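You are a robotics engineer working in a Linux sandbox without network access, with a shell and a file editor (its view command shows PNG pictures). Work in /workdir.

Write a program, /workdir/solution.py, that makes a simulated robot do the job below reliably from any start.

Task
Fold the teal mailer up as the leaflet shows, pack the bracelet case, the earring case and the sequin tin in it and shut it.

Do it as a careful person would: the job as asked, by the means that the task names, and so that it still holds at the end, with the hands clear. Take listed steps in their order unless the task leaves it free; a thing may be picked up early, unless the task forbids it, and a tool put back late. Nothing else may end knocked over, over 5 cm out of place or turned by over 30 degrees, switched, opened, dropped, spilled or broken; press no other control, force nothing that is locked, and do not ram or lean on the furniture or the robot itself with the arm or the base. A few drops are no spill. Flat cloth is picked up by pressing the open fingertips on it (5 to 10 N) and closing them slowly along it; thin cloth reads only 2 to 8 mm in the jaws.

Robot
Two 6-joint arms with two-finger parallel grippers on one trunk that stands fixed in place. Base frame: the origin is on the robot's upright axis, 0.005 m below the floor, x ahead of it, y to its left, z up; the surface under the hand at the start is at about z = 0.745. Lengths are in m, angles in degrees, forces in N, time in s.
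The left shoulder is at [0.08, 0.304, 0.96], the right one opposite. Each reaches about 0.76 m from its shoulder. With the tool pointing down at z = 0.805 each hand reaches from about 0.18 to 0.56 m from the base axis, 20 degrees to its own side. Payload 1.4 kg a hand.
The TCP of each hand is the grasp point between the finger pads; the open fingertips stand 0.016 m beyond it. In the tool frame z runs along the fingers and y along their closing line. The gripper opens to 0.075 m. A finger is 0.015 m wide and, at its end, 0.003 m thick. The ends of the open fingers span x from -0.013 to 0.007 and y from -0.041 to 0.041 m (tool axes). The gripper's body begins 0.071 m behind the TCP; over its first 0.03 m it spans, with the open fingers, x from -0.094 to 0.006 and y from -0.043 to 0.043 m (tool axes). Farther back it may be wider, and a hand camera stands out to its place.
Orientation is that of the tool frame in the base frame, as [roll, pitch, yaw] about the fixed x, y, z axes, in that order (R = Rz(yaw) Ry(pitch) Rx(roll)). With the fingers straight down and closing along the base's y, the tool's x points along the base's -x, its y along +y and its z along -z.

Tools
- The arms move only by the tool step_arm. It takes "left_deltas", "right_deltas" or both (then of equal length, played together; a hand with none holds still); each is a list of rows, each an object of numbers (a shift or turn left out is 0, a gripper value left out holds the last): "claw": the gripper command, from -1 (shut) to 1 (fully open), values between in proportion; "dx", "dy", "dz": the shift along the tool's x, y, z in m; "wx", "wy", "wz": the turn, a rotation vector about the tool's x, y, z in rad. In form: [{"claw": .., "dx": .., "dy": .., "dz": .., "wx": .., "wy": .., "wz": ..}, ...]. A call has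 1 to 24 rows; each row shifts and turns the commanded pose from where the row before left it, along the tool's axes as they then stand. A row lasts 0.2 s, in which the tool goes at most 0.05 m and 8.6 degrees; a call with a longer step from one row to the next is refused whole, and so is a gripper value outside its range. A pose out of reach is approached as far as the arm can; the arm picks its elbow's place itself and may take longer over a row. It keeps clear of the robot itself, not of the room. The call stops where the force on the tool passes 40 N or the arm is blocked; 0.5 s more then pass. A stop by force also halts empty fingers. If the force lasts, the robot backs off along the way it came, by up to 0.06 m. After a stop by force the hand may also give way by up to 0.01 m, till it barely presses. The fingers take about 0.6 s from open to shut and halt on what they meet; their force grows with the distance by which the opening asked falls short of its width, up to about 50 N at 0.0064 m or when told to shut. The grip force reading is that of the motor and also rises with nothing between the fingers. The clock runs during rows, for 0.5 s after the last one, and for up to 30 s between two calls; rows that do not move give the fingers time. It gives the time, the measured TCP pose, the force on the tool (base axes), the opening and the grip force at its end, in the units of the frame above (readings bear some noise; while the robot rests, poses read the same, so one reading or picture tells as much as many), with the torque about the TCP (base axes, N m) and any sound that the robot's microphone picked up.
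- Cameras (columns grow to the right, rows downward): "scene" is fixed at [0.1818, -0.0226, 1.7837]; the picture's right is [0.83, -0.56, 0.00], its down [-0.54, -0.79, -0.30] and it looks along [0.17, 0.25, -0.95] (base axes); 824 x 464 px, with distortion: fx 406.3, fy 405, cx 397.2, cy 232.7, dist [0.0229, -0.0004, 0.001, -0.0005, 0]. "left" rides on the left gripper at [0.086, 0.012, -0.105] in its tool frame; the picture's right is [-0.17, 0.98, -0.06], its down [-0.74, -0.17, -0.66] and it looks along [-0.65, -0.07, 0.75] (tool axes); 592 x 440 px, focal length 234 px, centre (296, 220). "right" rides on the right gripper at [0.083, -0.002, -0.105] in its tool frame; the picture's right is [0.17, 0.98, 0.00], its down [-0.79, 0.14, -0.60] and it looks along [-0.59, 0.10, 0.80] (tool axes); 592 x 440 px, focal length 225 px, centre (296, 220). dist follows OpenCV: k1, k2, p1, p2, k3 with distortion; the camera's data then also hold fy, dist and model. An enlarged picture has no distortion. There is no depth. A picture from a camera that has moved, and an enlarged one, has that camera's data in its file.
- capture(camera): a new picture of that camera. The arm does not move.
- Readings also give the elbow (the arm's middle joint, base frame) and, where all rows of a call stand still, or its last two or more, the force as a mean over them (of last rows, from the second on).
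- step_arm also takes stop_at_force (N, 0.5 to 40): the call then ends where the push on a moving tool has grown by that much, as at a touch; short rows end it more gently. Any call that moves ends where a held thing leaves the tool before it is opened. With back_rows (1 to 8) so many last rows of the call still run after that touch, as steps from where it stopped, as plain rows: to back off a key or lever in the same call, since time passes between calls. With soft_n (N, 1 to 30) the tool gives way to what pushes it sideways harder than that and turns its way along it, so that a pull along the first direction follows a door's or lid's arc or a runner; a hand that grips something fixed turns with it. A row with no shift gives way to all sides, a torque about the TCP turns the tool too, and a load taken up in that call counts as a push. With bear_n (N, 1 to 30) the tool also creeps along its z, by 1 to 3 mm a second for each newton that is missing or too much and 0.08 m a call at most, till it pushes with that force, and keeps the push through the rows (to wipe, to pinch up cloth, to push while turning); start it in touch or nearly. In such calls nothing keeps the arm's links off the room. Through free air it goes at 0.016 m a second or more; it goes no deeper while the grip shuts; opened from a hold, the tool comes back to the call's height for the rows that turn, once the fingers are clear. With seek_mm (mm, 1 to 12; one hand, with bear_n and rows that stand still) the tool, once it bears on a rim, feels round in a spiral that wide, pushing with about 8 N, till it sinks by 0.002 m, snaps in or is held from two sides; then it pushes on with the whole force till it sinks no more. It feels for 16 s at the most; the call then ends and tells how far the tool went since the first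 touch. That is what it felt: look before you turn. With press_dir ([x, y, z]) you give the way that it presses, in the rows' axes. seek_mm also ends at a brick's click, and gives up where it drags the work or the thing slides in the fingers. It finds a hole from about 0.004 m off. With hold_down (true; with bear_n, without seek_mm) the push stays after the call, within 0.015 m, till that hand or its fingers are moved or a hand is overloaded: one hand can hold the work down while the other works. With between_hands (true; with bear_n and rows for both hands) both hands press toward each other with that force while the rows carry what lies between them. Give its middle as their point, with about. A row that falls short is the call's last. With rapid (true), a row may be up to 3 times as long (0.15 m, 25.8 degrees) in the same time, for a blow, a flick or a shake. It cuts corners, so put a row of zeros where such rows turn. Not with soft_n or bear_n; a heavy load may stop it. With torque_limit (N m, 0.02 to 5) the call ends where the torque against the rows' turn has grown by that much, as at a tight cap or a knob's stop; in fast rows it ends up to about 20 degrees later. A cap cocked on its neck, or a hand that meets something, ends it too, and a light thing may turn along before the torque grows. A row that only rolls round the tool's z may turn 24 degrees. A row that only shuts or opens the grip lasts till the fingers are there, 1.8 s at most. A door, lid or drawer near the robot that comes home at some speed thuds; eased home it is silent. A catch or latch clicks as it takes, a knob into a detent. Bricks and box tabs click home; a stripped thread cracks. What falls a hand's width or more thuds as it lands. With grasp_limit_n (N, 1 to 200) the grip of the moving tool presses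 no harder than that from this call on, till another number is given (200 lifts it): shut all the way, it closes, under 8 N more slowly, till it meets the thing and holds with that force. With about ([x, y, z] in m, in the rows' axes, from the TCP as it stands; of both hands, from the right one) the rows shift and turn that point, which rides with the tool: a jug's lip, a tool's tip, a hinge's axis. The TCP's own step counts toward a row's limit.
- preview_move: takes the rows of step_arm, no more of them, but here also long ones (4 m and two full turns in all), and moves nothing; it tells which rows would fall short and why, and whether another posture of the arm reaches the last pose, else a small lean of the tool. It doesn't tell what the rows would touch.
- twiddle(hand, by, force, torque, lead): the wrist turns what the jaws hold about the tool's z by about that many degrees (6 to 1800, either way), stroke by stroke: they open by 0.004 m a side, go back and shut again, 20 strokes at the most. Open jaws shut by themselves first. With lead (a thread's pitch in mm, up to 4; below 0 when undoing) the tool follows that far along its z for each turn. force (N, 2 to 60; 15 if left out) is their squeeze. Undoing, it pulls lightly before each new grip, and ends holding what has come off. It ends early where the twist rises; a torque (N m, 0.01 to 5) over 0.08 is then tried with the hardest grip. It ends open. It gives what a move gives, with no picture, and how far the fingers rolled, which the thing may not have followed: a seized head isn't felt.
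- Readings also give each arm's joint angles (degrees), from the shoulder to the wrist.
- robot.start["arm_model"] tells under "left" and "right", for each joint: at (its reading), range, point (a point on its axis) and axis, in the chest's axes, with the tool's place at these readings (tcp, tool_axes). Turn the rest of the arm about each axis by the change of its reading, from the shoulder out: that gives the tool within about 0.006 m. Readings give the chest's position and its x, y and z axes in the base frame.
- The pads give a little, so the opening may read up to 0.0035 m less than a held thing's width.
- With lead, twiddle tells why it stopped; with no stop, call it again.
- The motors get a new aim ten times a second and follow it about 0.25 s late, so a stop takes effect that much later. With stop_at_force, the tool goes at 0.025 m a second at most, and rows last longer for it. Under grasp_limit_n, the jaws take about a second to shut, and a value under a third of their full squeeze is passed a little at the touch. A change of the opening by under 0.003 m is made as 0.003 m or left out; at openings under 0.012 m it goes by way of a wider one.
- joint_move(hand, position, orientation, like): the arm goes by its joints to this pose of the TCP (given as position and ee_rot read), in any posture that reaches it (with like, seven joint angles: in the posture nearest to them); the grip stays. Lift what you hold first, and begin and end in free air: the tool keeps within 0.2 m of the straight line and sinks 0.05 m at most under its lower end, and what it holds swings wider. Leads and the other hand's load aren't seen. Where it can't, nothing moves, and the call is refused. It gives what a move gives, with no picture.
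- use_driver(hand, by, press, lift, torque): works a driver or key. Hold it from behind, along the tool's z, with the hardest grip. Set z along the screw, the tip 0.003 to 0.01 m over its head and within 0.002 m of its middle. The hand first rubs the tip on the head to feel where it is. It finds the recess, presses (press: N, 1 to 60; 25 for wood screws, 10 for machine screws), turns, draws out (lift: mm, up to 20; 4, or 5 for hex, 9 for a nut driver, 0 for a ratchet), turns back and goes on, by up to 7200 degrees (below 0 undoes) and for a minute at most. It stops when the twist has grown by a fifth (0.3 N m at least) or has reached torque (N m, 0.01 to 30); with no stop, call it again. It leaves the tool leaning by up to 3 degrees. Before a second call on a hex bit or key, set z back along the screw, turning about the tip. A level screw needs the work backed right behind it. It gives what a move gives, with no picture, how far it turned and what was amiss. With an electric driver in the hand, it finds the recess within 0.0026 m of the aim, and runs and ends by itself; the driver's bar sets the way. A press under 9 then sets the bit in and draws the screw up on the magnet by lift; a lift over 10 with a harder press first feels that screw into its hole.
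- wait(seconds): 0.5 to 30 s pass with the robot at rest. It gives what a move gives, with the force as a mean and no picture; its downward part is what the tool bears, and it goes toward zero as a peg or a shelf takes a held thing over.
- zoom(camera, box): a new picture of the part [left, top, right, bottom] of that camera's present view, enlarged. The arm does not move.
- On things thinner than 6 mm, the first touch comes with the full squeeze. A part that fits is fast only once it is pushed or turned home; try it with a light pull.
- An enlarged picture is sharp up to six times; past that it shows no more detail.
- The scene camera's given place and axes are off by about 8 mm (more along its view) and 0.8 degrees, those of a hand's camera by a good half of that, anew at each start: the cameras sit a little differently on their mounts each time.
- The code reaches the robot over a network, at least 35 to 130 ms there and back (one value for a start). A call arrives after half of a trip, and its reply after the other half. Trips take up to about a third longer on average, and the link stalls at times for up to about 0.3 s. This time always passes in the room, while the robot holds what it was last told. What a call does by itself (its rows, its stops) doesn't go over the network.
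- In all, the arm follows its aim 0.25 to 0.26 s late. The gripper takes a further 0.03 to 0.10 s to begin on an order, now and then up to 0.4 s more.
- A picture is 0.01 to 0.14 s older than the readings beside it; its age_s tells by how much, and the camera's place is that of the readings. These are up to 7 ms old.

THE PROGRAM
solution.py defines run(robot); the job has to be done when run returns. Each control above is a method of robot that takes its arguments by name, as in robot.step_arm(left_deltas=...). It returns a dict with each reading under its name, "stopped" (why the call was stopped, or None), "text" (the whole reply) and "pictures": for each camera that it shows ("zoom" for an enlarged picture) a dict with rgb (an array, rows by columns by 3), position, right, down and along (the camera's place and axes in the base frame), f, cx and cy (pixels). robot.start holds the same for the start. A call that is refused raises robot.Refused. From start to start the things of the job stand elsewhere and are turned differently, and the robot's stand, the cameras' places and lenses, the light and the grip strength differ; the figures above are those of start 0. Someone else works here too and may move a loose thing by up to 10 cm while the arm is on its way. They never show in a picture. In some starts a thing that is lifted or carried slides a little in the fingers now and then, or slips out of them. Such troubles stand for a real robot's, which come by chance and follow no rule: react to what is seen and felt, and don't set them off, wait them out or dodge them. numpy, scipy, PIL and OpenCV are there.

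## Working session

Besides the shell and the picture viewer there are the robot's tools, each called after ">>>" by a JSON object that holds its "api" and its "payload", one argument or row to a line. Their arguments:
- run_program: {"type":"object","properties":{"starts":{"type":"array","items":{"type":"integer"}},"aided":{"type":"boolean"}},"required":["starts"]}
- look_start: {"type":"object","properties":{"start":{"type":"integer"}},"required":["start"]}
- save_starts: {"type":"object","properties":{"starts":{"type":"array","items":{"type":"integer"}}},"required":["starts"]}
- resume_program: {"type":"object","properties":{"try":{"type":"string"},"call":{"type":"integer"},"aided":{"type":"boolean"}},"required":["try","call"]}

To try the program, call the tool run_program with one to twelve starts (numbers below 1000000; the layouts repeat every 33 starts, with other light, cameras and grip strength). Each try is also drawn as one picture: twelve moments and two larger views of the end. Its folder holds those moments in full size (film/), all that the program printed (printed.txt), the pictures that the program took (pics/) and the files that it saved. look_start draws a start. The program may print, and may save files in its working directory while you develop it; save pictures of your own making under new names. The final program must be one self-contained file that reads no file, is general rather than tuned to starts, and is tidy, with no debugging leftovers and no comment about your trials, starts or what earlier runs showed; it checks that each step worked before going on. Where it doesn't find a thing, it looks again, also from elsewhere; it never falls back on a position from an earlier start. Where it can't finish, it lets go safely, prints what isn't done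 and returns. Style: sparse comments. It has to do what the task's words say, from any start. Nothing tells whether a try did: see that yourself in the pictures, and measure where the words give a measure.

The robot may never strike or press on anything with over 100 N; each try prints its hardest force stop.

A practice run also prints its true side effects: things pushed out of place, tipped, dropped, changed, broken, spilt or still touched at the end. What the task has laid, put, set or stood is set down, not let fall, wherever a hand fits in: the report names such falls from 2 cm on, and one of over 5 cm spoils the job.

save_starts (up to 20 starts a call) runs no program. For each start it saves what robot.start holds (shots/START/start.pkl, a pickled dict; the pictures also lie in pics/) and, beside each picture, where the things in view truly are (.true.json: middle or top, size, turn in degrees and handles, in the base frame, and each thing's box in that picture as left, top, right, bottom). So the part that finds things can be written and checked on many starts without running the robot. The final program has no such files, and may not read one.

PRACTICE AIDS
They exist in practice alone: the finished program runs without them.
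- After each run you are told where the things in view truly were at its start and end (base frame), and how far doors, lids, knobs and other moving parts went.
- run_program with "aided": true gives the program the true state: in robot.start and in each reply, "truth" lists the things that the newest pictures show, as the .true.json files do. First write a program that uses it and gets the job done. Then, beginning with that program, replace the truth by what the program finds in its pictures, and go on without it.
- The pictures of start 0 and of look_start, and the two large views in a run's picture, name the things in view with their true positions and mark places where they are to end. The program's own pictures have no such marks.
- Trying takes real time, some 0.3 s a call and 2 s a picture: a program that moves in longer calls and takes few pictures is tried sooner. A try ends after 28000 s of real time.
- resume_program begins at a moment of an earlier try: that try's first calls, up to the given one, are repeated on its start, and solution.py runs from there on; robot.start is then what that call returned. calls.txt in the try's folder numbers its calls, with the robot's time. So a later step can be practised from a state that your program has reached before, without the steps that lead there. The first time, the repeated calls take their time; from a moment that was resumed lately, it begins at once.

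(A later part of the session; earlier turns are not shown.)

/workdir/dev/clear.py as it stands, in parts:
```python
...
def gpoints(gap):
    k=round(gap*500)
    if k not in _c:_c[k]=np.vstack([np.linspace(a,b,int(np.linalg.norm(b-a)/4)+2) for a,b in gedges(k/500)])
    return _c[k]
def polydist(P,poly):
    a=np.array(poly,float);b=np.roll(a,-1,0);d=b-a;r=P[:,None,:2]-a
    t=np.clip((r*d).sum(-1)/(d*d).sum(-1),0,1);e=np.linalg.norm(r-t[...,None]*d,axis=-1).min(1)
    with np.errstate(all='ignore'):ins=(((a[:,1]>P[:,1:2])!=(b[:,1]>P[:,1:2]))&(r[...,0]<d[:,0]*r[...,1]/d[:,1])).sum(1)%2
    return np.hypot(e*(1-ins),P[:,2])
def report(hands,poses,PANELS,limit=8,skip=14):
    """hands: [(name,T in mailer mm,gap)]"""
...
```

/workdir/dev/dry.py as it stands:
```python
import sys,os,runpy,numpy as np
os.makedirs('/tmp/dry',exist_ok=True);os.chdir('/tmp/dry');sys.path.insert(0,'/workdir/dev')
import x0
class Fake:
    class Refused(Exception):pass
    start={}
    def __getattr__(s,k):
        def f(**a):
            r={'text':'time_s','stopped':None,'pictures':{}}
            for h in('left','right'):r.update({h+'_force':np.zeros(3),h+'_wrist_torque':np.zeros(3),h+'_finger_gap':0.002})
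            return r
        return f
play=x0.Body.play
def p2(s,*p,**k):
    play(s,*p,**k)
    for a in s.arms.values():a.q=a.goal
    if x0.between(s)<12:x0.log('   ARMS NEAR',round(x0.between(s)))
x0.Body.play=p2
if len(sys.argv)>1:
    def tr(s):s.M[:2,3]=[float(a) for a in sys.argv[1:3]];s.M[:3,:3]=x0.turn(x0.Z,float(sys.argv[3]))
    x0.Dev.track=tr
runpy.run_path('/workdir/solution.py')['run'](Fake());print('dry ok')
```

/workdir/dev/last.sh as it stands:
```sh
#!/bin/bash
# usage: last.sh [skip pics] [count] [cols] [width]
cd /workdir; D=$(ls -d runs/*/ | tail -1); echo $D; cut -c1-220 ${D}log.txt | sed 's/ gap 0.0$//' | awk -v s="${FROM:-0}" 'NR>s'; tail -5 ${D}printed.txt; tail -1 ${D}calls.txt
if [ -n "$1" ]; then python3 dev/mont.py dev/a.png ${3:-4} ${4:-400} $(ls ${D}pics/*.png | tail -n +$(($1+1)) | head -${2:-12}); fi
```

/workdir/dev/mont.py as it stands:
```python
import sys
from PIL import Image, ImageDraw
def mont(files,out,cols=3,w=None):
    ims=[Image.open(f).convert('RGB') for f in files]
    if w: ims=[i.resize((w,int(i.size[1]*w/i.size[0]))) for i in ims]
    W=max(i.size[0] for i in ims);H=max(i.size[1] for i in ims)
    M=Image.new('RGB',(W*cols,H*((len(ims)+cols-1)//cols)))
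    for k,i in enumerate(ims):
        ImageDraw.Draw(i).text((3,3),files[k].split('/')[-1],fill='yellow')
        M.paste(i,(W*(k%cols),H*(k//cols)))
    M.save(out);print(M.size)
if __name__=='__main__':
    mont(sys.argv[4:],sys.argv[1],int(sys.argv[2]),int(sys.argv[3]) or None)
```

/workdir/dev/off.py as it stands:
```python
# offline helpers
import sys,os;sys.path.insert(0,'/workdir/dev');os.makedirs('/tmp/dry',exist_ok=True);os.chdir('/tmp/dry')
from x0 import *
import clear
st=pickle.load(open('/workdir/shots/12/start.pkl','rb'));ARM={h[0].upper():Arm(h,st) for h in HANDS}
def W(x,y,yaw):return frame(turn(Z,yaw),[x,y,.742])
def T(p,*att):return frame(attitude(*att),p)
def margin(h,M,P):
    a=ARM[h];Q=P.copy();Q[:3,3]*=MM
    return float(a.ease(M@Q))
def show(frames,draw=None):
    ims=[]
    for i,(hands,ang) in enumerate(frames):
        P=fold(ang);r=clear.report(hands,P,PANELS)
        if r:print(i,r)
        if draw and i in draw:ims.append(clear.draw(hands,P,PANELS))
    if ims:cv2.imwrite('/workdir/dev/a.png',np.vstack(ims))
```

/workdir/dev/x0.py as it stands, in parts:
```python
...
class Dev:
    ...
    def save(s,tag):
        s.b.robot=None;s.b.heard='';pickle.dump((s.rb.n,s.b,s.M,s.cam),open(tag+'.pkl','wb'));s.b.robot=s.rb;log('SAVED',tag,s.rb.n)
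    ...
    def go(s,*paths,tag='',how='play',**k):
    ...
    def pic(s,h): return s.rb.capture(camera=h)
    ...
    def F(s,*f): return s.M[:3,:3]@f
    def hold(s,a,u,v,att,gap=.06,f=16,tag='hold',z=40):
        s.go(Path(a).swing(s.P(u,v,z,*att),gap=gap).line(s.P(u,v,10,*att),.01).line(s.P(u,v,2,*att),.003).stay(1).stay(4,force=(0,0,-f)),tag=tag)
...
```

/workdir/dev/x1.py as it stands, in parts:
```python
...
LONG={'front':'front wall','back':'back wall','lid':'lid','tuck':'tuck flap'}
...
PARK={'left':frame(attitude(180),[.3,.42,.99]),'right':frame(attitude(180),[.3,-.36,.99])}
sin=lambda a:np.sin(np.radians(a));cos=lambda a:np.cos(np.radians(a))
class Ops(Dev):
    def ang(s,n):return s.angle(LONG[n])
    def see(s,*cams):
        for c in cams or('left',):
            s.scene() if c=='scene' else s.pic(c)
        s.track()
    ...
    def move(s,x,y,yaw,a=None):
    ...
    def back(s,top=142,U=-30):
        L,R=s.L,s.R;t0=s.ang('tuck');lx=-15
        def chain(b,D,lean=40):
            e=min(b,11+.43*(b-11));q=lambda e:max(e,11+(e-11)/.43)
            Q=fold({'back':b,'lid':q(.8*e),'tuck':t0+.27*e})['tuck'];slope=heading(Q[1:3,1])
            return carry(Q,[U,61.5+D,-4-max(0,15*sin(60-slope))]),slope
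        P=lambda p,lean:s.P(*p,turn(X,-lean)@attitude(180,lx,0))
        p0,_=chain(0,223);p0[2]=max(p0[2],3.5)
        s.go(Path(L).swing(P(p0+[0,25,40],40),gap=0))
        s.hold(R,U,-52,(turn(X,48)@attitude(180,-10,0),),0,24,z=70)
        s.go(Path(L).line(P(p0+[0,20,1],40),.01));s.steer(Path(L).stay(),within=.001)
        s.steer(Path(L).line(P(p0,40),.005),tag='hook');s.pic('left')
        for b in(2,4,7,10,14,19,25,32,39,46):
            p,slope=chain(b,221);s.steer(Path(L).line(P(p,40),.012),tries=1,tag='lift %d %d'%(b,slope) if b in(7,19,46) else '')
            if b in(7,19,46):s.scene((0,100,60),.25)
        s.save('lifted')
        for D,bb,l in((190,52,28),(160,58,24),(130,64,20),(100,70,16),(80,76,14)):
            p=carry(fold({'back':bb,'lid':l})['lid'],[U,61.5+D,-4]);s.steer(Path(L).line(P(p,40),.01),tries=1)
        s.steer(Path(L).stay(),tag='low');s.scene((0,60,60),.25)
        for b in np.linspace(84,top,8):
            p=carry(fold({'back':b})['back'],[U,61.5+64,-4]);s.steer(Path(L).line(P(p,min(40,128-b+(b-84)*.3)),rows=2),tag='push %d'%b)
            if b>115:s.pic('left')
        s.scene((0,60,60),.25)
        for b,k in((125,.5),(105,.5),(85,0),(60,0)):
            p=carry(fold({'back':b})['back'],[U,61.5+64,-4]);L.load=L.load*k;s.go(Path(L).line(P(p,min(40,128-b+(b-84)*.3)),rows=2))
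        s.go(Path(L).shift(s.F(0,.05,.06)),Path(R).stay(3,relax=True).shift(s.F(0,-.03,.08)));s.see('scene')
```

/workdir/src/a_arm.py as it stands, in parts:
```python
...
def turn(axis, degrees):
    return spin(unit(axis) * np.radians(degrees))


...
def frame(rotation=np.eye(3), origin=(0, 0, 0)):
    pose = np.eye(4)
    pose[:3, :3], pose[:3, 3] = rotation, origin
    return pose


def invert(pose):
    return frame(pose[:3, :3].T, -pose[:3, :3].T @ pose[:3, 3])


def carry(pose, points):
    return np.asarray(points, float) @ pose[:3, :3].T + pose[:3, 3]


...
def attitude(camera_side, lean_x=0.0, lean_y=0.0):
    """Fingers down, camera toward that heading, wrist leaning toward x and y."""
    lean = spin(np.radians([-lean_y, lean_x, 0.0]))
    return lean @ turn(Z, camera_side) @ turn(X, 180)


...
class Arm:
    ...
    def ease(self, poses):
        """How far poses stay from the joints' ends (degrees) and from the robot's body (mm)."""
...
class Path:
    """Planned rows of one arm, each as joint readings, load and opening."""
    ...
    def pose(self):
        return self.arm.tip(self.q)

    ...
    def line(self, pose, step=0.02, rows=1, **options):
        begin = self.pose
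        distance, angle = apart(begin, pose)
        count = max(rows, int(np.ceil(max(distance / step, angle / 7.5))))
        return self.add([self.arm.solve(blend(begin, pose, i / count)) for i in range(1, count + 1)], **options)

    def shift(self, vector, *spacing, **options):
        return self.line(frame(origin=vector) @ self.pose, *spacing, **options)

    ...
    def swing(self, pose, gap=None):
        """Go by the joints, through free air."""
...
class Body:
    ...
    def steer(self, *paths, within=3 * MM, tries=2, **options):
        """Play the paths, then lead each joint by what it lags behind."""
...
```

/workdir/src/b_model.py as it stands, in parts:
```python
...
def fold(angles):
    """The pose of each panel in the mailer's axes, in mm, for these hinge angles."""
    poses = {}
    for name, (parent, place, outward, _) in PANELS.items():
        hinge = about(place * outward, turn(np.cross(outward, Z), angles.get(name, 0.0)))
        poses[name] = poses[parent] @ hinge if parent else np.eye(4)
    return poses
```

>>> {"api": "resume_program", "payload": {
  "try": "032_start12",
  "call": 119,
  "aided": true
}}

```text
start 12: the program ran to its end; ended at 256 s after 66 calls; force stops 0; side effects: mailer is still touched; mailer left inner is still touched; mailer front is still touched; picture: runs/038_start12/film.png
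truly, at the start (base frame, m): teal mailer middle [0.4, 0.095, 0.742], turned -98.0 degrees; bracelet case middle [0.498, -0.207, 0.758], turned 96.0 degrees; teal mailer inside top [0.404, 0.094, 0.744], turned -98.0 degrees; earring case middle [0.388, -0.193, 0.758], turned 134.0 degrees; sequin tin middle [0.317, -0.218, 0.758], turned -92.0 degrees; teal mailer front wall middle [0.308, 0.107, 0.742], turned to 0.0 degrees (shut 90.0, open 0.0); teal mailer left front ear middle [0.326, 0.228, 0.742], turned to -0.0 degrees (shut 90.0, open 0.0); teal mailer right front ear middle [0.293, -0.014, 0.742], turned to -0.0 degrees (shut 90.0, open 0.0); teal mailer left outer wall middle [0.418, 0.223, 0.742], turned to 0.0 degrees (shut 90.0, open 0.0); teal mailer right outer wall middle [0.383, -0.034, 0.742], turned to 0.0 degrees (shut 90.0, open 0.0); teal mailer back wall middle [0.492, 0.082, 0.742], turned to -0.0 degrees (shut 90.0, open 0.0); teal mailer left wall top middle [0.422, 0.258, 0.742], turned to 0.0 degrees (shut 90.0, open 0.0); teal mailer right wall top middle [0.378, -0.069, 0.742], turned to 0.0 degrees (shut 90.0, open 0.0); teal mailer right inner wall middle [0.373, -0.103, 0.742], turned to 0.0 degrees (shut 90.0, open 0.0); order board middle [0.418, -0.208, 0.745], turned -89.0 degrees; teal mailer left inner wall middle [0.427, 0.292, 0.742], turned to 0.0 degrees (shut 90.0, open 0.0)
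truly, at the end (base frame, m): teal mailer middle [0.375, 0.164, 0.808], turned 4.0 degrees; bracelet case middle [0.498, -0.207, 0.758], turned 96.0 degrees; teal mailer inside top [0.375, 0.168, 0.809], turned 4.0 degrees; sequin tin middle [0.317, -0.218, 0.758], turned -92.0 degrees; teal mailer front wall middle [0.382, 0.075, 0.825], turned to 25.3 degrees (shut 90.0, open 0.0); teal mailer left front ear middle [0.26, 0.067, 0.823], turned to -0.0 degrees (shut 90.0, open 0.0); teal mailer lid middle [0.367, 0.261, 0.923], turned to 7.1 degrees (shut 90.0, open 0.0); teal mailer left outer wall middle [0.246, 0.154, 0.801], turned to -10.3 degrees (shut 90.0, open 0.0); teal mailer back wall middle [0.369, 0.236, 0.835], turned to 71.7 degrees (shut 90.0, open 0.0); teal mailer left lid wing middle [0.257, 0.253, 0.923], turned to 0.2 degrees (shut 90.0, open 0.0); teal mailer right front ear middle [0.504, 0.086, 0.825], turned to -0.0 degrees (shut 90.0, open 0.0); teal mailer left wall top middle [0.212, 0.151, 0.794], turned to -4.7 degrees (shut 90.0, open 0.0); teal mailer left back ear middle [0.247, 0.227, 0.833], turned to -0.9 degrees (shut 90.0, open 0.0); teal mailer tuck flap middle [0.365, 0.273, 1.009], turned to 17.4 degrees (shut 90.0, open 0.0); teal mailer right outer wall middle [0.505, 0.174, 0.809], turned to 0.6 degrees (shut 90.0, open 0.0); teal mailer right lid wing middle [0.477, 0.27, 0.924], turned to 0.1 degrees (shut 90.0, open 0.0)
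truly, parts that move: teal mailer front wall turns from 90 (shut) to 0 (open) degrees: 0 at the start, 0 to 64.8 on the way, 25.3 at the end; teal mailer left front ear turns from 90 (shut) to 0 (open) degrees: -0 at the start, -0 to -0 on the way, -0 at the end; teal mailer right front ear turns from 90 (shut) to 0 (open) degrees: -0 at the start, -0 to -0 on the way, -0 at the end; teal mailer left outer wall turns from 90 (shut) to 0 (open) degrees: 0 at the start, -10.3 to 2.7 on the way, -10.3 at the end; teal mailer right outer wall turns from 90 (shut) to 0 (open) degrees: 0 at the start, 0 to 2.6 on the way, 0.6 at the end; teal mailer back wall turns from 90 (shut) to 0 (open) degrees: -0 at the start, -0 to 139.6 on the way, 71.7 at the end; teal mailer left wall top turns from 90 (shut) to 0 (open) degrees: 0 at the start, -4.7 to 0.8 on the way, -4.7 at the end; teal mailer right wall top turns from 90 (shut) to 0 (open) degrees: 0 at the start, 0 to 0.2 on the way, 0.2 at the end
```

```bash
cd /workdir && dev/last.sh; ls $(ls -d runs/*/ | tail -1)pics/*.png | wc -l
```

```text
runs/038_start12/
  #121 337,72,742 y-48 F=25 Li=32 Lt=1
  #122 337,72,742 y-48 F=25 Li=32 Lt=1
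move (8.881438156626247, 25, 180, 0, 62, 75)
#126 around l at25,-104,16 err1,-1,2 F0,-2,1 g 31.8 0.0
  #127 337,72,742 y-48 F=25 Lt=1 Ri=11
#128 grip l at25,-81,36 err1,5,6 F3,-3,0 g 2.8 31.9
  #129 344,78,744 y-48 t1 B=2 F=56 Li=32 Lt=1 Ri=11
#131 carried l at31,64,48 err-1,2,5 F-3,-0,2 g 2.8 30.9
  #132 384,172,749 y4 t6 B=4 F=65 Li=32 Lt=1 Ri=11
  #134 381,198,742 y5 F=34 Li=32 Lt=1 Ri=11
SAVED moved 134
#137 hold r at-30,-52,2 err-4,-3,-7 F-2,-5,26 g 0.0 46.0
#142 hook l at-30,287,3 err2,8,-1 F0,7,-1 g 0.0 44.1
  #143 381,199,742 y5 F=26 Li=32 Lt=1 T=17
#146 lift 7 31 l at-30,279,44 err3,3,-4 F2,8,-1 g 0.0 44.2
  #147 381,199,742 y5 B=2 F=26 L=5 Lt=1 T=33
#150 lift 19 52 l at-30,251,109 err-4,-5,0 F3,5,-0 g 0.0 44.6
  #151 381,198,745 y5 t3 B=14 F=26 L=14 Lo=1 Lt=1 Ro=1 T=29
#155 lift 46 104 l at-30,121,201 err-2,-1,-0 F4,5,0 g 0.0 44.2
  #156 381,199,745 y5 t3 B=61 F=26 L=12 Lbe=-1 Lo=2 Lt=-1 T=20
SAVED lifted 156
#163 low l at-30,81,78 err-1,1,-3 F-1,2,1 g 0.0 44.1
  #164 381,199,742 y5 B=77 F=24 L=10 Lbe=-1 Lo=1 Lt=-1 T=17
#165 push 84 l at-30,72,63 err-1,3,1 F-2,3,2 g 0.0 44.2
#166 push 92 l at-30,63,64 err-0,-1,3 F1,4,-1 g 0.0 43.8
#168 push 100 l at-30,54,64 err-1,-2,1 F1,2,1 g 0.0 44.2
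#169 push 108 l at-30,45,62 err-0,1,0 F2,4,-0 g 0.0 44.0
#170 push 117 l at-30,36,59 err-0,0,0 F-2,4,0 g 0.0 44.1
  #171 381,199,742 y5 B=116 F=24 L=8 Lbe=-1 Lo=1 Lt=-1 T=17
#172 push 125 l at-30,28,54 err-1,-0,-0 F-4,2,2 g 0.0 44.3
  #173 381,199,742 y5 B=125 F=24 L=8 Lbe=-1 Lo=1 Lt=-1 T=17
#174 push 133 l at-30,20,49 err-0,-0,-0 F-1,4,2 g 0.0 44.0
  #175 381,199,742 y5 B=134 F=24 L=8 Lbe=-1 Lo=1 Lt=-1 T=17
#177 push 142 l at-30,14,43 err-1,1,1 F-4,5,7 g 0.0 44.4
  #178 381,199,742 y5 B=140 F=24 L=8 Lbe=-9 Lt=-1 T=17
  #179 381,199,742 y5 B=140 F=24 L=8 Lbe=-10 Lt=-1 Rbe=-10 T=17
  #185 375,164,808 y4 t2 B=72 F=25 L=7 Lbe=-1 Lo=-10 Lt=-5 Ro=1 T=17
SAVED back 185
185 255.5 s zoom
18
```

```bash
cd /workdir && dev/last.sh 6 12 4 400 >/dev/null; ls runs/038_start12/film | head -20
```

```text
00_184s.png
01_196s.png
02_196s.png
03_206s.png
04_206s.png
05_218s.png
06_218s.png
07_231s.png
08_231s.png
09_243s.png
10_243s.png
11_256s.png
```

View /workdir/dev/a.png

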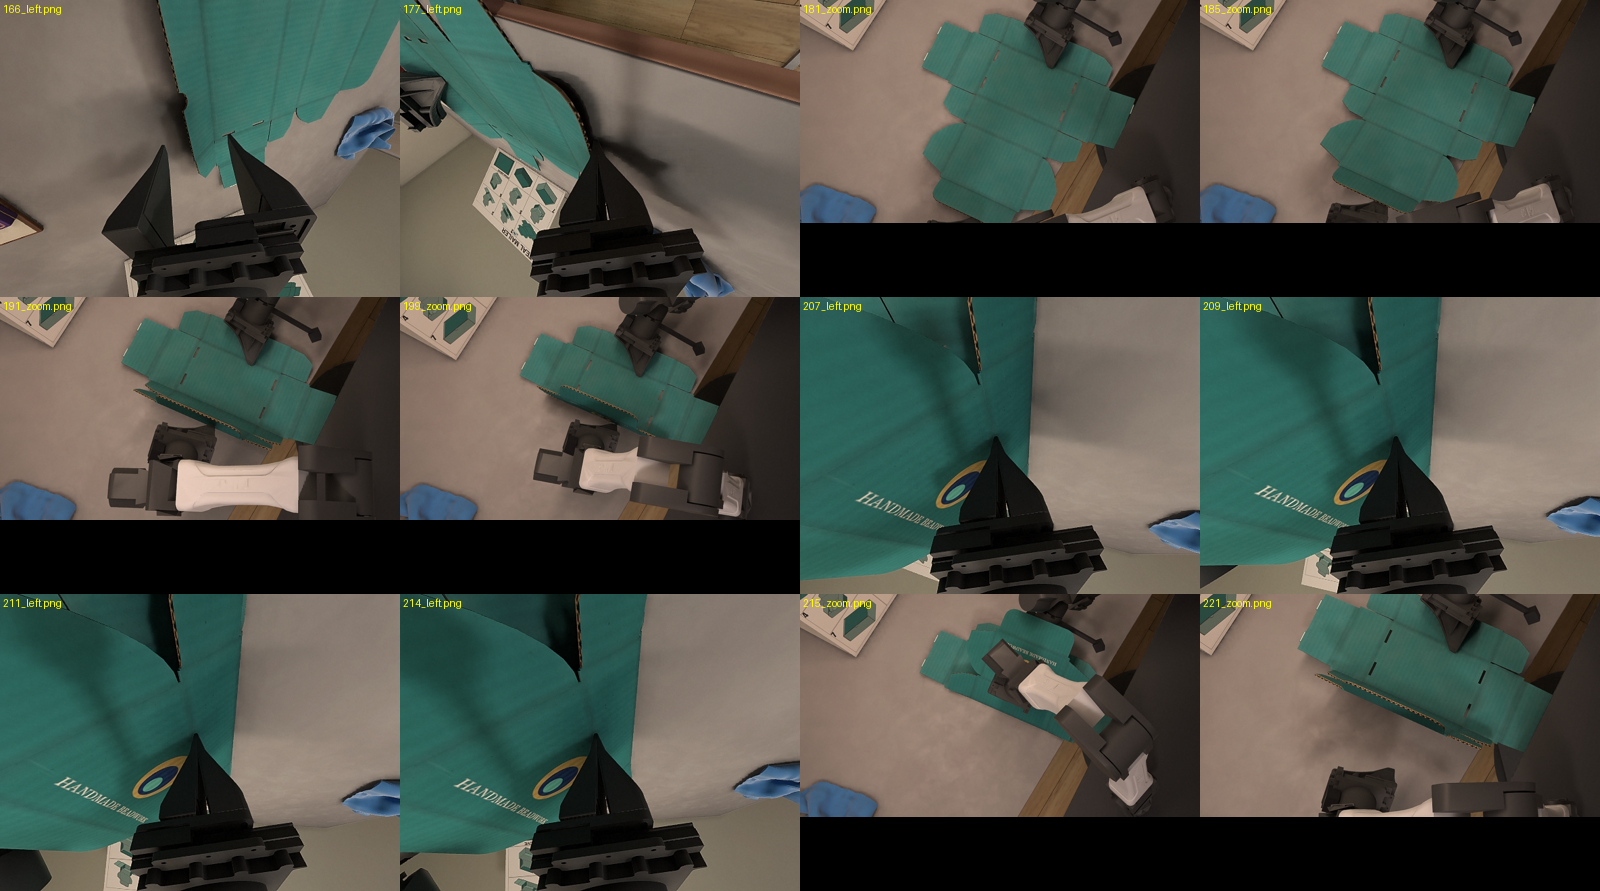

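```bash
cd /workdir
python3 - <<'EOF'
s=open('dev/x1.py').read()
s=s.replace("attitude(180,-10,0),),0,24,z=70)","attitude(180,-10,0),),.008,18,z=70)").replace("s.hold(R,U,-52,","s.hold(R,U,-48,")
s=s.replace("40),gap=0))","40),gap=.001))")
s+='''    def angles(s):return {n:s.ang(n) for n in LONG}
    def spot(s,name,u,v,off,**ang):
        A=s.angles();A.update({k.replace('_',' '):x for k,x in ang.items()});s.A=A
        return carry(fold(A)[name],[u,v,-off])
    def check(s,tag=''):
        if s.rb.start:return
        import clear
        H=[(a.name[0],invert(s.M)@a.tip(a.goal),a.gap) for a in(s.L,s.R)]
        for h in H:h[1][:3,3]*=1e3
        log('   chk',tag,'ease %.0f %.0f'%tuple(a.ease(a.tip(a.goal)) for a in(s.L,s.R)),clear.report(H,fold(s.A),PANELS))
    def fake(s,**ang):
        if not s.rb.start:
            for k,x in ang.items():s.rb.truth['teal mailer '+LONG[k.replace('_',' ')]]={'now':x}
    def unhold(s,a,up=.09):
        p=Path(a).line(a.tip(),rows=3,relax=True);s.go(p.line(p.pose@frame(origin=(0,0,-.012)),rows=2).shift([0,0,up]))
    def front(s,top=143,U=-35):
        L,R=s.L,s.R;t0=s.ang('front')
        P=lambda t,off=0:s.P(*s.spot('front',U,-61.5-53,4+off+max(0,10*sin(67-t)),front=t),turn(X,min(38,128-t+(t-84)*.45))@attitude(180,-5,0))
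        s.go(Path(R).swing(frame(origin=s.F(0,-.025,.04))@P(t0),gap=.001),Path(L).swing(s.P(-90,30,130,180,-22,0),gap=.036))
        s.hold(L,-75,27,(180,-22,0),.036,22,z=60)
        s.steer(Path(R).line(frame(origin=s.F(0,-.015,0))@P(t0),.01),within=.001,tries=3);s.check()
        for t in np.linspace(t0+3,top,int((top-t0)/9)):
            s.steer(Path(R).line(P(t),rows=2),tag='front %d'%t if t>120 else '',tries=1+(t>130));s.check(round(t))
        s.pic('right')
        for t,k in((125,.5),(105,.5),(85,0),(62,0)):
            R.load=R.load*k;s.go(Path(R).line(P(t),rows=2))
        s.go(Path(R).shift(s.F(0,-.03,.06)));s.unhold(L);s.fake(front=74);s.see('right')
    def ear(s,side,end,top=160):
        sg=-1 if side=='left' else 1;a=s.b.arms[side];ev=1 if end=='back' else -1;name=f'{side} {end} ear'
        keys=[(0,250,-32,-8),(50,232,-32,-20),(105,195,-24,-20),(170,180,-22,-20)] if ev>0 else [(0,180,-25,-8),(170,180,-25,8)]
        def P(t,off=0):
            cam,lx,ly=[np.interp(t,*np.array(keys).T[[0,i]]) for i in(1,2,3)]
            return s.P(*s.spot(name,sg*(95.3+47),ev*(61.5+38),7+off,**{name:t}),90-sg*(cam-90),-sg*lx,ly)
        t0=s.ang(name)
        s.go(Path(a).swing(frame(origin=s.F(sg*.04,0,.06))@P(t0,10),gap=.001));s.check('above')
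        s.steer(Path(a).line(P(t0,10),.012));s.check()
        for t in np.linspace(t0+5,top,int((top-t0)/15)):
            s.steer(Path(a).line(P(t),rows=2),tries=1+(t>top-1),tag='ear %d'%t if t>top-1 else '');s.check(round(t))
        s.pic(side)
        p=Path(a)
        for t in(140,120,100,80,65):p.line(P(t),relax=True)
        s.go(p.shift(s.F(sg*.02,-.02*(ev>0),.06)));s.fake(**{name:82});s.check('off');s.see(side)
'''
open('dev/x1.py','w').write(s)
EOF
cat > solution.py <<'EOF'
import sys;sys.path.insert(0,'/workdir/dev')
from x1 import *
def run(robot):
    d=Ops(robot,'038_start12/moved.pkl');L,R,F=d.L,d.R,d.F
    d.fake(front=34,tuck=17,left_inner=32,right_inner=11)
    if robot.start:d.rb.truth['teal mailer tuck flap']={'now':17}
    d.back();d.fake(back=72,lid=7);d.save('back')
    d.go(Path(L).swing(d.P(-60,170,270,180,-10,10)).swing(d.P(-60,10,270,180,-10,0)))
    d.front();d.save('front')
    d.go(Path(R).swing(PARK['right']))
    d.move(.40,.11,-90);d.save('moved')
EOF
python3 dev/dry.py 2>&1 | tail -3; sed -n '/SAVED back/,$p' /tmp/dry/log.txt
```

```text
dry ok
SAVED back 180
#183 hold l at-75,27,2 err0,0,0 F0,0,0 g 2.0 None
   chk  ease -16 57 l-left back ear 7@h62x8
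   chk 37 ease -16 58 l-left back ear 7@h62x8
   chk 47 ease -16 58 l-left back ear 7@h62x8
   chk 56 ease -16 58 l-left back ear 7@h62x8
   chk 66 ease -16 59 l-left back ear 7@h62x8
   chk 76 ease -16 59 l-left back ear 7@h62x8
   ARMS NEAR 6
   chk 85 ease -16 60 l-left back ear 7@h62x8
   ARMS NEAR -3
   chk 95 ease -16 60 l-left back ear 7@h62x8
   ARMS NEAR -11
   chk 104 ease -16 61 l-left back ear 7@h62x8
   ARMS NEAR -7
   chk 114 ease -16 52 l-left back ear 7@h62x8
   ARMS NEAR 4
#194 front 123 r at-35,-35,46 err0,0,0 F0,0,0 g 2.0 None
   chk 124 ease -16 42 l-left back ear 7@h62x8 hands 9
#195 front 133 r at-35,-28,41 err0,0,0 F0,0,0 g 2.0 None
   chk 133 ease -16 29 l-left front ear 6@h52x8 l-left back ear 7@h62x8 hands 1
   ARMS NEAR 3
#196 front 143 r at-35,-22,35 err0,0,0 F0,0,0 g 2.0 None
   chk 143 ease -16 8 l-front 4@h43x8 l-left front ear 5@h43x8 l-left back ear 7@h62x8 hands 1
   ARMS NEAR 6
   ARMS NEAR -11
   ARMS NEAR 6
SAVED front 204
move (15.0, 25, 180, 0, 74, 74)
#208 around l at25,-71,36 err0,0,0 F0,0,0 g 2.0 None
#210 grip l at25,-71,35 err0,0,0 F0,0,0 g 2.0 None
#212 carried l at-62,-108,37 err0,0,0 F0,0,0 g 2.0 None
SAVED moved 215
```

```bash
cd /workdir && python3 - <<'EOF'
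s=open('dev/x1.py').read()
s=s.replace("turn(X,min(38,128-t+(t-84)*.45))@attitude(180,-5,0)","turn(X,38)@attitude(180,-5,0)")
s=s.replace("s.P(-90,30,130,180,-22,0),gap=.036","s.P(U,25,130,180,-10,0),gap=.012").replace("s.hold(L,-75,27,(180,-22,0),.036,22,z=60)","s.hold(L,U,25,(180,-10,0),.012,20,z=60)").replace("top=143,U=-35","top=145,U=-28")
open('dev/x1.py','w').write(s)
EOF
python3 dev/dry.py 2>&1 | tail -3; sed -n '/SAVED back/,$p' /tmp/dry/log.txt
```

```text
dry ok
SAVED back 180
#183 hold l at-28,25,2 err0,0,0 F0,0,0 g 2.0 None
   chk  ease 44 57 
   chk 37 ease 44 57 
   chk 47 ease 44 58 
   chk 57 ease 44 58 
   chk 66 ease 44 59 
   chk 76 ease 44 59 
   chk 86 ease 44 59 
   ARMS NEAR 12
   chk 96 ease 44 60 
   ARMS NEAR 7
   chk 106 ease 44 60 
   ARMS NEAR 4
   chk 116 ease 44 61 
   ARMS NEAR 3
#194 front 125 r at-28,-34,46 err0,0,0 F0,0,0 g 2.0 None
   chk 125 ease 44 61 
   ARMS NEAR 4
#195 front 135 r at-28,-27,40 err0,0,0 F0,0,0 g 2.0 None
   chk 135 ease 44 59 hands 19
   ARMS NEAR 7
#196 front 145 r at-28,-20,34 err0,0,0 F0,0,0 g 2.0 None
   chk 145 ease 44 57 hands 14
   ARMS NEAR 3
   ARMS NEAR 8
SAVED front 204
move (15.0, 25, 180, 0, 74, 74)
#208 around l at25,-71,36 err0,0,0 F0,0,0 g 2.0 None
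#210 grip l at25,-71,35 err0,0,0 F0,0,0 g 2.0 None
#212 carried l at-62,-108,37 err0,0,0 F0,0,0 g 2.0 None
SAVED moved 215
```

>>> {"api": "resume_program", "payload": {
  "try": "038_start12",
  "call": 134,
  "aided": true
}}

```text
start 12: the program crashed; ended at 277 s after 67 calls; force stops 0; side effects: mailer is still touched; mailer front is still touched; picture: runs/039_start12/film.png
truly, at the start (base frame, m): teal mailer middle [0.4, 0.095, 0.742], turned -98.0 degrees; bracelet case middle [0.498, -0.207, 0.758], turned 96.0 degrees; teal mailer inside top [0.404, 0.094, 0.744], turned -98.0 degrees; earring case middle [0.388, -0.193, 0.758], turned 134.0 degrees; sequin tin middle [0.317, -0.218, 0.758], turned -92.0 degrees; teal mailer front wall middle [0.308, 0.107, 0.742], turned to 0.0 degrees (shut 90.0, open 0.0); teal mailer left front ear middle [0.326, 0.228, 0.742], turned to -0.0 degrees (shut 90.0, open 0.0); teal mailer right front ear middle [0.293, -0.014, 0.742], turned to -0.0 degrees (shut 90.0, open 0.0); teal mailer left outer wall middle [0.418, 0.223, 0.742], turned to 0.0 degrees (shut 90.0, open 0.0); teal mailer right outer wall middle [0.383, -0.034, 0.742], turned to 0.0 degrees (shut 90.0, open 0.0); teal mailer back wall middle [0.492, 0.082, 0.742], turned to -0.0 degrees (shut 90.0, open 0.0); teal mailer left wall top middle [0.422, 0.258, 0.742], turned to 0.0 degrees (shut 90.0, open 0.0); teal mailer right wall top middle [0.378, -0.069, 0.742], turned to 0.0 degrees (shut 90.0, open 0.0); teal mailer right inner wall middle [0.373, -0.103, 0.742], turned to 0.0 degrees (shut 90.0, open 0.0); order board middle [0.418, -0.208, 0.745], turned -89.0 degrees; teal mailer left inner wall middle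 [0.427, 0.292, 0.742], turned to 0.0 degrees (shut 90.0, open 0.0)
truly, at the end (base frame, m): teal mailer middle [0.38, 0.199, 0.742], turned 5.0 degrees; bracelet case middle [0.498, -0.207, 0.758], turned 96.0 degrees; teal mailer inside top [0.38, 0.203, 0.744], turned 5.0 degrees; earring case middle [0.388, -0.193, 0.758], turned 134.0 degrees; teal mailer front wall middle [0.384, 0.159, 0.764], turned to 134.5 degrees (shut 90.0, open 0.0); teal mailer back wall middle [0.374, 0.27, 0.772], turned to 71.7 degrees (shut 90.0, open 0.0); teal mailer left front ear middle [0.262, 0.147, 0.764], turned to -0.5 degrees (shut 90.0, open 0.0); teal mailer left back ear middle [0.252, 0.259, 0.771], turned to -0.9 degrees (shut 90.0, open 0.0); teal mailer left outer wall middle [0.251, 0.187, 0.742], turned to 0.0 degrees (shut 90.0, open 0.0); teal mailer lid middle [0.372, 0.293, 0.86], turned to 5.1 degrees (shut 90.0, open 0.0); teal mailer left wall top middle [0.216, 0.184, 0.742], turned to 0.7 degrees (shut 90.0, open 0.0); teal mailer left lid wing middle [0.262, 0.283, 0.861], turned to 0.2 degrees (shut 90.0, open 0.0); teal mailer right front ear middle [0.506, 0.169, 0.764], turned to -0.4 degrees (shut 90.0, open 0.0); teal mailer right back ear middle [0.496, 0.281, 0.771], turned to -0.9 degrees (shut 90.0, open 0.0); teal mailer right outer wall middle [0.51, 0.21, 0.742], turned to 0.0 degrees (shut 90.0, open 0.0); teal mailer left inner wall middle [0.187, 0.181, 0.759], turned to 31.8 degrees (shut 90.0, open 0.0)
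truly, parts that move: teal mailer front wall turns from 90 (shut) to 0 (open) degrees: 0 at the start, 0 to 134.5 on the way, 134.5 at the end; teal mailer left front ear turns from 90 (shut) to 0 (open) degrees: -0 at the start, -0.5 to -0 on the way, -0.5 at the end; teal mailer right front ear turns from 90 (shut) to 0 (open) degrees: -0 at the start, -0.4 to -0 on the way, -0.4 at the end; teal mailer left outer wall turns from 90 (shut) to 0 (open) degrees: 0 at the start, 0 to 2 on the way, 0 at the end; teal mailer right outer wall turns from 90 (shut) to 0 (open) degrees: 0 at the start, 0 to 1.8 on the way, 0 at the end; teal mailer back wall turns from 90 (shut) to 0 (open) degrees: -0 at the start, -0 to 139.5 on the way, 71.7 at the end; teal mailer left wall top turns from 90 (shut) to 0 (open) degrees: 0 at the start, 0 to 0.8 on the way, 0.7 at the end; teal mailer right wall top turns from 90 (shut) to 0 (open) degrees: 0 at the start, 0 to 0.2 on the way, 0.2 at the end
Traceback (most recent call last):
  File "solution.py", line 9, in run
    d.front();d.save('front')
    ~~~~~~~^^
  File "/workdir/dev/x1.py", line 126, in front
    s.steer(Path(R).line(P(t),rows=2),tag='front %d'%t if t>120 else '',tries=1+(t>130));s.check(round(t))
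    ~~~~~~~^^^^^^^^^^^^^^^^^^^^^^^^^^^^^^^^^^^^^^^^^^^^^^^^^^^^^^^^^^^^^^^^^^^^^^^^^^^^^
  File "/workdir/dev/x0.py", line 55, in steer
    def steer(s,*paths,**k):s.go(*paths,how='steer',**k)
                            ~~~~^^^^^^^^^^^^^^^^^^^^^^^^
  File "/workdir/dev/x0.py", line 57, in go
    try:getattr(s.b,how)(*paths,**k)
        ~~~~~~~~~~~~~~~~^^^^^^^^^^^^
  File "a_arm", line 315, in steer
  File "a_arm", line 309, in play
x0.Trouble: an arm fell short
```

```bash
cd /workdir && FROM=20 dev/last.sh
```

```text
runs/039_start12/
#172 push 133 l at-30,20,49 err-0,-1,0 F0,4,-1 g 0.0 44.4
  #173 381,199,742 y5 B=134 F=25 L=5 Lt=1 T=17
#175 push 142 l at-30,14,43 err0,1,2 F-2,5,6 g 0.0 44.2
  #176 381,199,742 y5 B=140 F=25 L=5 Lbe=-9 Lt=1 T=17
  #177 381,199,742 y5 B=140 F=25 L=5 Lbe=-10 Lt=1 T=17
  #183 381,199,742 y5 B=72 F=26 L=5 Lbe=-1 Lt=1 T=17
SAVED back 183
#186 hold l at-28,25,2 err-4,2,-1 F-1,-0,22 g 12.0 0.0
#199 front 125 r at-28,-34,45 err-1,-0,1 F-5,-9,0 g 0.0 45.9
#200 front 135 r at-28,-27,40 err-1,-0,1 F-3,-7,1 g 0.0 45.6
  #201 !! right hand out of reach, approached as far as the arm can: row 1 (row 1: the arm would meet the other arm; short by 0.004 m and 0.0 degrees)
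TROUBLE an arm fell short
    try:getattr(s.b,how)(*paths,**k)
        ~~~~~~~~~~~~~~~~^^^^^^^^^^^^
  File "a_arm", line 315, in steer
  File "a_arm", line 309, in play
x0.Trouble: an arm fell short
201 277.2 s step_arm
```

```bash
cd /workdir && python3 - <<'EOF'
s=open('dev/x1.py').read()
s=s.replace("turn(X,38)@attitude(180,-5,0)","turn(X,np.interp(t,[80,140],[38,50]))@attitude(180,-5,0)").replace("U,25,","U,31,").replace("gap=.001","gap=.003")
open('dev/x1.py','w').write(s)
EOF
cat > solution.py <<'EOF'
import sys;sys.path.insert(0,'/workdir/dev')
from x1 import *
def run(robot):
    d=Ops(robot,'039_start12/back.pkl');L,R,F=d.L,d.R,d.F
    d.fake(front=26,tuck=17,left_inner=32,right_inner=11,back=72,lid=5)
    d.go(Path(L).swing(d.P(-60,170,270,180,-10,10)).swing(d.P(-60,10,270,180,-10,0)))
    d.front();d.save('front')
    d.go(Path(R).swing(PARK['right']))
    d.move(.40,.11,-90);d.save('moved')
    d.go(Path(L).swing(d.P(-170,-80,150,180,-25,0)))
    d.go(Path(R).swing(d.P(65,-5,150,0,25,0),gap=.074))
    d.hold(R,55,-5,(0,25,0),.074,20,z=60)
    d.ear('left','front');d.save('ear1')
    d.ear('left','back');d.save('ear2')
EOF
python3 dev/dry.py 2>&1 | tail -3; grep -v "ease [0-9][0-9] [0-9][0-9] $" /tmp/dry/log.txt
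```

```text
dry ok
#186 hold l at-28,31,2 err0,0,0 F0,0,0 g 2.0 None
   ARMS NEAR 7
   ARMS NEAR 3
#198 front 125 r at-28,-34,45 err0,0,0 F0,0,0 g 2.0 None
   ARMS NEAR -1
#199 front 135 r at-28,-27,40 err0,0,0 F0,0,0 g 2.0 None
   ARMS NEAR -4
#200 front 145 r at-28,-20,34 err0,0,0 F0,0,0 g 2.0 None
   ARMS NEAR 3
SAVED front 208
move (15.0, 25, 180, 0, 74, 74)
#212 around l at25,-71,36 err0,0,0 F0,0,0 g 2.0 None
#214 grip l at25,-71,35 err0,0,0 F0,0,0 g 2.0 None
#216 carried l at-62,-109,37 err0,0,0 F0,0,0 g 2.0 None
SAVED moved 219
#222 hold r at55,-5,2 err0,0,0 F0,0,0 g 2.0 None
   chk above ease 19 58 r-front 7@h62x8
   chk  ease 24 58 r-front 7@h62x8
   chk 5 ease 28 58 r-front 7@h62x8
   chk 22 ease 30 58 r-front 7@h62x8
   chk 39 ease 30 58 r-front 7@h62x8
   chk 57 ease 32 58 r-front 7@h62x8
   chk 74 ease 34 58 r-front 7@h62x8
   chk 91 ease 36 58 r-front 7@h62x8
   chk 108 ease 38 58 r-front 7@h62x8
   chk 126 ease 40 58 r-front 7@h62x8
   chk 143 ease 42 58 r-front 7@h62x8 hands 18
#234 ear 160 l at-54,-50,43 err0,0,0 F0,0,0 g 2.0 None
   chk 160 ease 43 58 r-front 7@h62x8 hands 9
   chk off ease 28 58 r-front 7@h62x8
SAVED ear1 237
   chk above ease 30 58 r-front 7@h62x8
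   chk  ease 45 58 l-left back ear 1@h17x7 l-left wing 0@h80x-38 r-front 7@h62x8
   chk 5 ease 49 58 l-left wing 0@h62x-44 r-front 7@h62x8
   chk 22 ease 55 58 l-left wing 1@h80x-87 r-front 7@h62x8
   chk 39 ease 55 58 l-left wing 0@h66x-95 r-front 7@h62x8
   chk 57 ease 51 58 l-left wing 1@h62x-95 r-front 7@h62x8
   chk 74 ease 47 58 r-front 7@h62x8
   chk 91 ease 45 58 r-front 7@h62x8
   chk 108 ease 44 58 r-front 7@h62x8
   chk 126 ease 45 58 r-front 7@h62x8
   ARMS NEAR 11
   chk 143 ease 47 58 r-front 7@h62x8 hands 12
   ARMS NEAR 9
#249 ear 160 l at-54,52,43 err0,0,0 F0,0,0 g 2.0 None
   chk 160 ease 49 58 r-front 7@h62x8 hands 4
   chk off ease 50 58 r-front 7@h62x8
SAVED ear2 252
```

```bash
cd /workdir/dev && cat >> clear.py <<'EOF'
def room(T,gap,poses,PANELS,names,skip=22):
    G=gpoints(gap);G=G[G[:,2]<-skip];P=G@T[:3,:3].T+T[:3,3];m=P[:,2].min()
    for n in names:Q=poses[n];m=min(m,polydist((P-Q[:3,3])@Q[:3,:3],PANELS[n][3]).min())
    return m
EOF
cat > f4.py <<'EOF'
from off import *
M=W(.39,.11,-90)
for t in(-8,20,45,70,100,130,160):
    o=[]
    for cam in(180,210,240,270,300):
      for lx in(-50,-40,-30,-20):
        for ly in(10,0,-12,-24,-36):
            P=fold({'back':76,'lid':5,'left back ear':t});Tt=T(carry(P['left back ear'],[-95.3-49,61.5+38,-7]),cam,lx,ly)
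            e=margin('L',M,Tt)
            if e>12:
                r=clear.room(Tt,.003,P,PANELS,['left wing','lid'])
                if r>9:o.append((round(np.hypot(lx,ly)),cam,lx,ly,round(r),round(e)))
    print(t,[sorted(x for x in o if x[1]==c)[0][1:] for c in(180,210,240,270,300) if any(x[1]==c for x in o)])
EOF
python3 f4.py
```

```text
-8 [(180, -30, -36, 12, 33), (240, -40, 0, 12, 29), (270, -40, 0, 20, 27), (300, -20, 10, 18, 14)]
20 [(180, -20, -24, 21, 34), (210, -20, -36, 13, 33), (240, -50, 0, 14, 27), (270, -30, -24, 11, 53), (300, -30, 0, 11, 34)]
45 [(180, -20, -12, 20, 33), (210, -20, -24, 10, 42), (240, -20, -36, 9, 32), (270, -40, 0, 11, 35), (300, -20, -12, 9, 58)]
70 [(180, -20, 0, 14, 33), (210, -20, -24, 24, 39), (240, -20, -36, 22, 29), (270, -20, -36, 22, 31), (300, -20, -24, 16, 43)]
100 [(180, -20, 0, 20, 38), (210, -20, -24, 30, 39), (240, -20, -36, 28, 29), (270, -20, -36, 23, 30), (300, -20, -36, 22, 28)]
130 [(180, -20, 0, 12, 41), (210, -20, -24, 23, 42), (240, -20, -36, 21, 32), (270, -20, -36, 14, 32), (300, -20, -36, 14, 30)]
160 [(180, -20, -12, 12, 46), (210, -20, -36, 26, 34)]
```

```bash
cd /workdir && python3 - <<'EOF'
s=open('dev/x1.py').read()
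s=s.replace("[(0,250,-32,-8),(50,232,-32,-20),(105,195,-24,-20),(170,180,-22,-20)]","[(0,270,-40,-3),(35,265,-38,-20),(65,238,-27,-30),(100,205,-24,-24),(170,190,-25,-20)]")
s=s.replace("sg*(95.3+47),ev*(61.5+38)","sg*(95.3+48),ev*(61.5+38)")
open('dev/x1.py','w').write(s)
EOF
sed -i 's/d.P(65,-5,150,0,25,0),gap=.074/d.P(95,-3,150,0,28,0),gap=.064/; s/d.hold(R,55,-5,(0,25,0),.074,20/d.hold(R,76,-3,(0,28,0),.064,22/' solution.py
python3 dev/dry.py 2>&1 | tail -3; sed -n '/SAVED moved/,$p' /tmp/dry/log.txt | grep -v "ease [0-9][0-9] [0-9][0-9] $"
```

```text
dry ok
SAVED moved 219
#222 hold r at76,-3,2 err0,0,0 F0,0,0 g 2.0 None
#234 ear 160 l at-53,-50,43 err0,0,0 F0,0,0 g 2.0 None
SAVED ear1 237
   chk 39 ease 49 63 l-left wing 5@h60x-87
#249 ear 160 l at-53,51,43 err0,0,0 F0,0,0 g 2.0 None
SAVED ear2 252
```

>>> {"api": "resume_program", "payload": {
  "try": "039_start12",
  "call": 183,
  "aided": true
}}

```text
start 12: the program ran to its end; ended at 355 s after 76 calls; force stops 0; side effects: mailer is still touched; picture: runs/040_start12/film.png
truly, at the start (base frame, m): teal mailer middle [0.4, 0.095, 0.742], turned -98.0 degrees; bracelet case middle [0.498, -0.207, 0.758], turned 96.0 degrees; teal mailer inside top [0.404, 0.094, 0.744], turned -98.0 degrees; earring case middle [0.388, -0.193, 0.758], turned 134.0 degrees; sequin tin middle [0.317, -0.218, 0.758], turned -92.0 degrees; teal mailer front wall middle [0.308, 0.107, 0.742], turned to 0.0 degrees (shut 90.0, open 0.0); teal mailer left front ear middle [0.326, 0.228, 0.742], turned to -0.0 degrees (shut 90.0, open 0.0); teal mailer right front ear middle [0.293, -0.014, 0.742], turned to -0.0 degrees (shut 90.0, open 0.0); teal mailer left outer wall middle [0.418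, 0.223, 0.742], turned to 0.0 degrees (shut 90.0, open 0.0); teal mailer right outer wall middle [0.383, -0.034, 0.742], turned to 0.0 degrees (shut 90.0, open 0.0); teal mailer back wall middle [0.492, 0.082, 0.742], turned to -0.0 degrees (shut 90.0, open 0.0); teal mailer left wall top middle [0.422, 0.258, 0.742], turned to 0.0 degrees (shut 90.0, open 0.0); teal mailer right wall top middle [0.378, -0.069, 0.742], turned to 0.0 degrees (shut 90.0, open 0.0); teal mailer right inner wall middle [0.373, -0.103, 0.742], turned to 0.0 degrees (shut 90.0, open 0.0); order board middle [0.418, -0.208, 0.745], turned -89.0 degrees; teal mailer left inner wall middle [0.427, 0.292, 0.742], turned to 0.0 degrees (shut 90.0, open 0.0)
truly, at the end (base frame, m): teal mailer middle [0.406, 0.112, 0.742], turned -92.0 degrees; bracelet case middle [0.498, -0.207, 0.758], turned 96.0 degrees; teal mailer inside top [0.41, 0.112, 0.744], turned -92.0 degrees; earring case middle [0.388, -0.193, 0.758], turned 134.0 degrees; sequin tin middle [0.317, -0.218, 0.758], turned -92.0 degrees; teal mailer right outer wall middle [0.402, -0.018, 0.742], turned to 0.3 degrees (shut 90.0, open 0.0); teal mailer right front ear middle [0.332, -0.008, 0.771], turned to -0.9 degrees (shut 90.0, open 0.0); teal mailer right wall top middle [0.401, -0.053, 0.742], turned to 0.2 degrees (shut 90.0, open 0.0); teal mailer right back ear middle [0.482, -0.013, 0.766], turned to -0.9 degrees (shut 90.0, open 0.0); teal mailer left back ear middle [0.467, 0.209, 0.783], turned to 81.2 degrees (shut 90.0, open 0.0); teal mailer front wall middle [0.337, 0.114, 0.772], turned to 74.5 degrees (shut 90.0, open 0.0); teal mailer right inner wall middle [0.4, -0.086, 0.749], turned to 11.0 degrees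 (shut 90.0, open 0.0); teal mailer left lid wing middle [0.543, 0.218, 0.843], turned to -1.0 degrees (shut 90.0, open 0.0); teal mailer back wall middle [0.487, 0.11, 0.767], turned to 53.2 degrees (shut 90.0, open 0.0); teal mailer left front ear middle [0.358, 0.229, 0.776], turned to 42.5 degrees (shut 90.0, open 0.0); teal mailer left inner wall middle [0.413, 0.306, 0.759], turned to 31.7 degrees (shut 90.0, open 0.0)
truly, parts that move: teal mailer front wall turns from 90 (shut) to 0 (open) degrees: 0 at the start, 0 to 138.6 on the way, 74.5 at the end; teal mailer left front ear turns from 90 (shut) to 0 (open) degrees: -0 at the start, -7.3 to 117.8 on the way, 42.5 at the end; teal mailer right front ear turns from 90 (shut) to 0 (open) degrees: -0 at the start, -7.3 to -0 on the way, -0.9 at the end; teal mailer left outer wall turns from 90 (shut) to 0 (open) degrees: 0 at the start, 0 to 2 on the way, -0 at the end; teal mailer right outer wall turns from 90 (shut) to 0 (open) degrees: 0 at the start, 0 to 1.8 on the way, 0.3 at the end; teal mailer back wall turns from 90 (shut) to 0 (open) degrees: -0 at the start, -0 to 139.5 on the way, 53.2 at the end; teal mailer left wall top turns from 90 (shut) to 0 (open) degrees: 0 at the start, 0 to 0.7 on the way, 0.6 at the end; teal mailer right wall top turns from 90 (shut) to 0 (open) degrees: 0 at the start, 0 to 0.2 on the way, 0.2 at the end
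```

```bash
cd /workdir && dev/last.sh
```

```text
runs/040_start12/
#186 hold l at-28,31,2 err-3,2,-1 F-0,0,23 g 12.0 0.0
#200 front 125 r at-28,-34,45 err1,2,3 F0,-4,1 g 3.2 0.1
#202 front 135 r at-28,-27,40 err-2,5,8 F-1,-5,2 g 3.6 0.0
#204 front 145 r at-28,-20,34 err-2,4,7 F-5,-9,7 g 3.4 0.0
  #205 380,199,742 y5 B=72 F=139 L=5 Lbe=-1 Lfe=-7 Lt=1 Rbe=-1 Rfe=-7
  #212 380,199,742 y5 B=72 F=75 L=5 Lbe=-1 Lfe=-1 Lt=1 Rfe=-1 T=17
SAVED front 212
move (15.0, 25, 180, 0, 75.1, 75.1)
#217 around l at25,-71,36 err3,-3,2 F0,-0,3 g 32.0 0.1
  #218 380,199,742 y5 B=72 F=75 L=5 Lfe=-1 Rbe=-1 Rfe=-1 Ri=11
#219 grip l at25,-71,35 err1,0,2 F-2,1,2 g 2.6 30.0
  #220 381,198,742 y5 B=71 F=75 L=5 Lfe=-1 Rbe=-1 Rfe=-1 Ri=11
#222 carried l at-60,-108,38 err1,-5,1 F1,-3,-1 g 2.6 30.5
  #223 404,112,743 y-90 t1 B=70 F=74 L=5 Lfe=-1 Rbe=-1 Rfe=-1 Ri=11
  #225 404,113,742 y-90 B=70 F=74 L=5 Lfe=-1 Rbe=-1 Rfe=-1 Ri=11
SAVED moved 225
#228 hold r at76,-3,2 err5,-5,-3 F0,2,24 g 64.0 0.1
#240 ear 160 l at-53,-49,43 err0,-1,1 F0,-0,0 g 2.8 0.1
  #241 406,112,742 y-92 B=70 F=75 Lbe=-1 Lfe=56 Lt=1 Rbe=-1 Rfe=-1 Ri=11
  #243 406,112,742 y-92 B=70 F=74 Lfe=42 Li=32 Lt=1 Rbe=-1 Rfe=-1 Ri=11
SAVED ear1 243
#256 ear 160 l at-53,62,44 err-0,-1,-1 F-1,-6,2 g 2.8 0.0
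  #257 406,112,742 y-92 B=53 F=74 L=3 Lbe=154 Lw=-1 Rbe=-1 Rfe=-1 Ri=11
  #259 406,112,742 y-92 B=53 F=74 Lbe=81 Lfe=42 Li=32 Lw=-1 Rbe=-1 Rfe=-1 Ri=11
SAVED ear2 259
259 355.1 s capture
```

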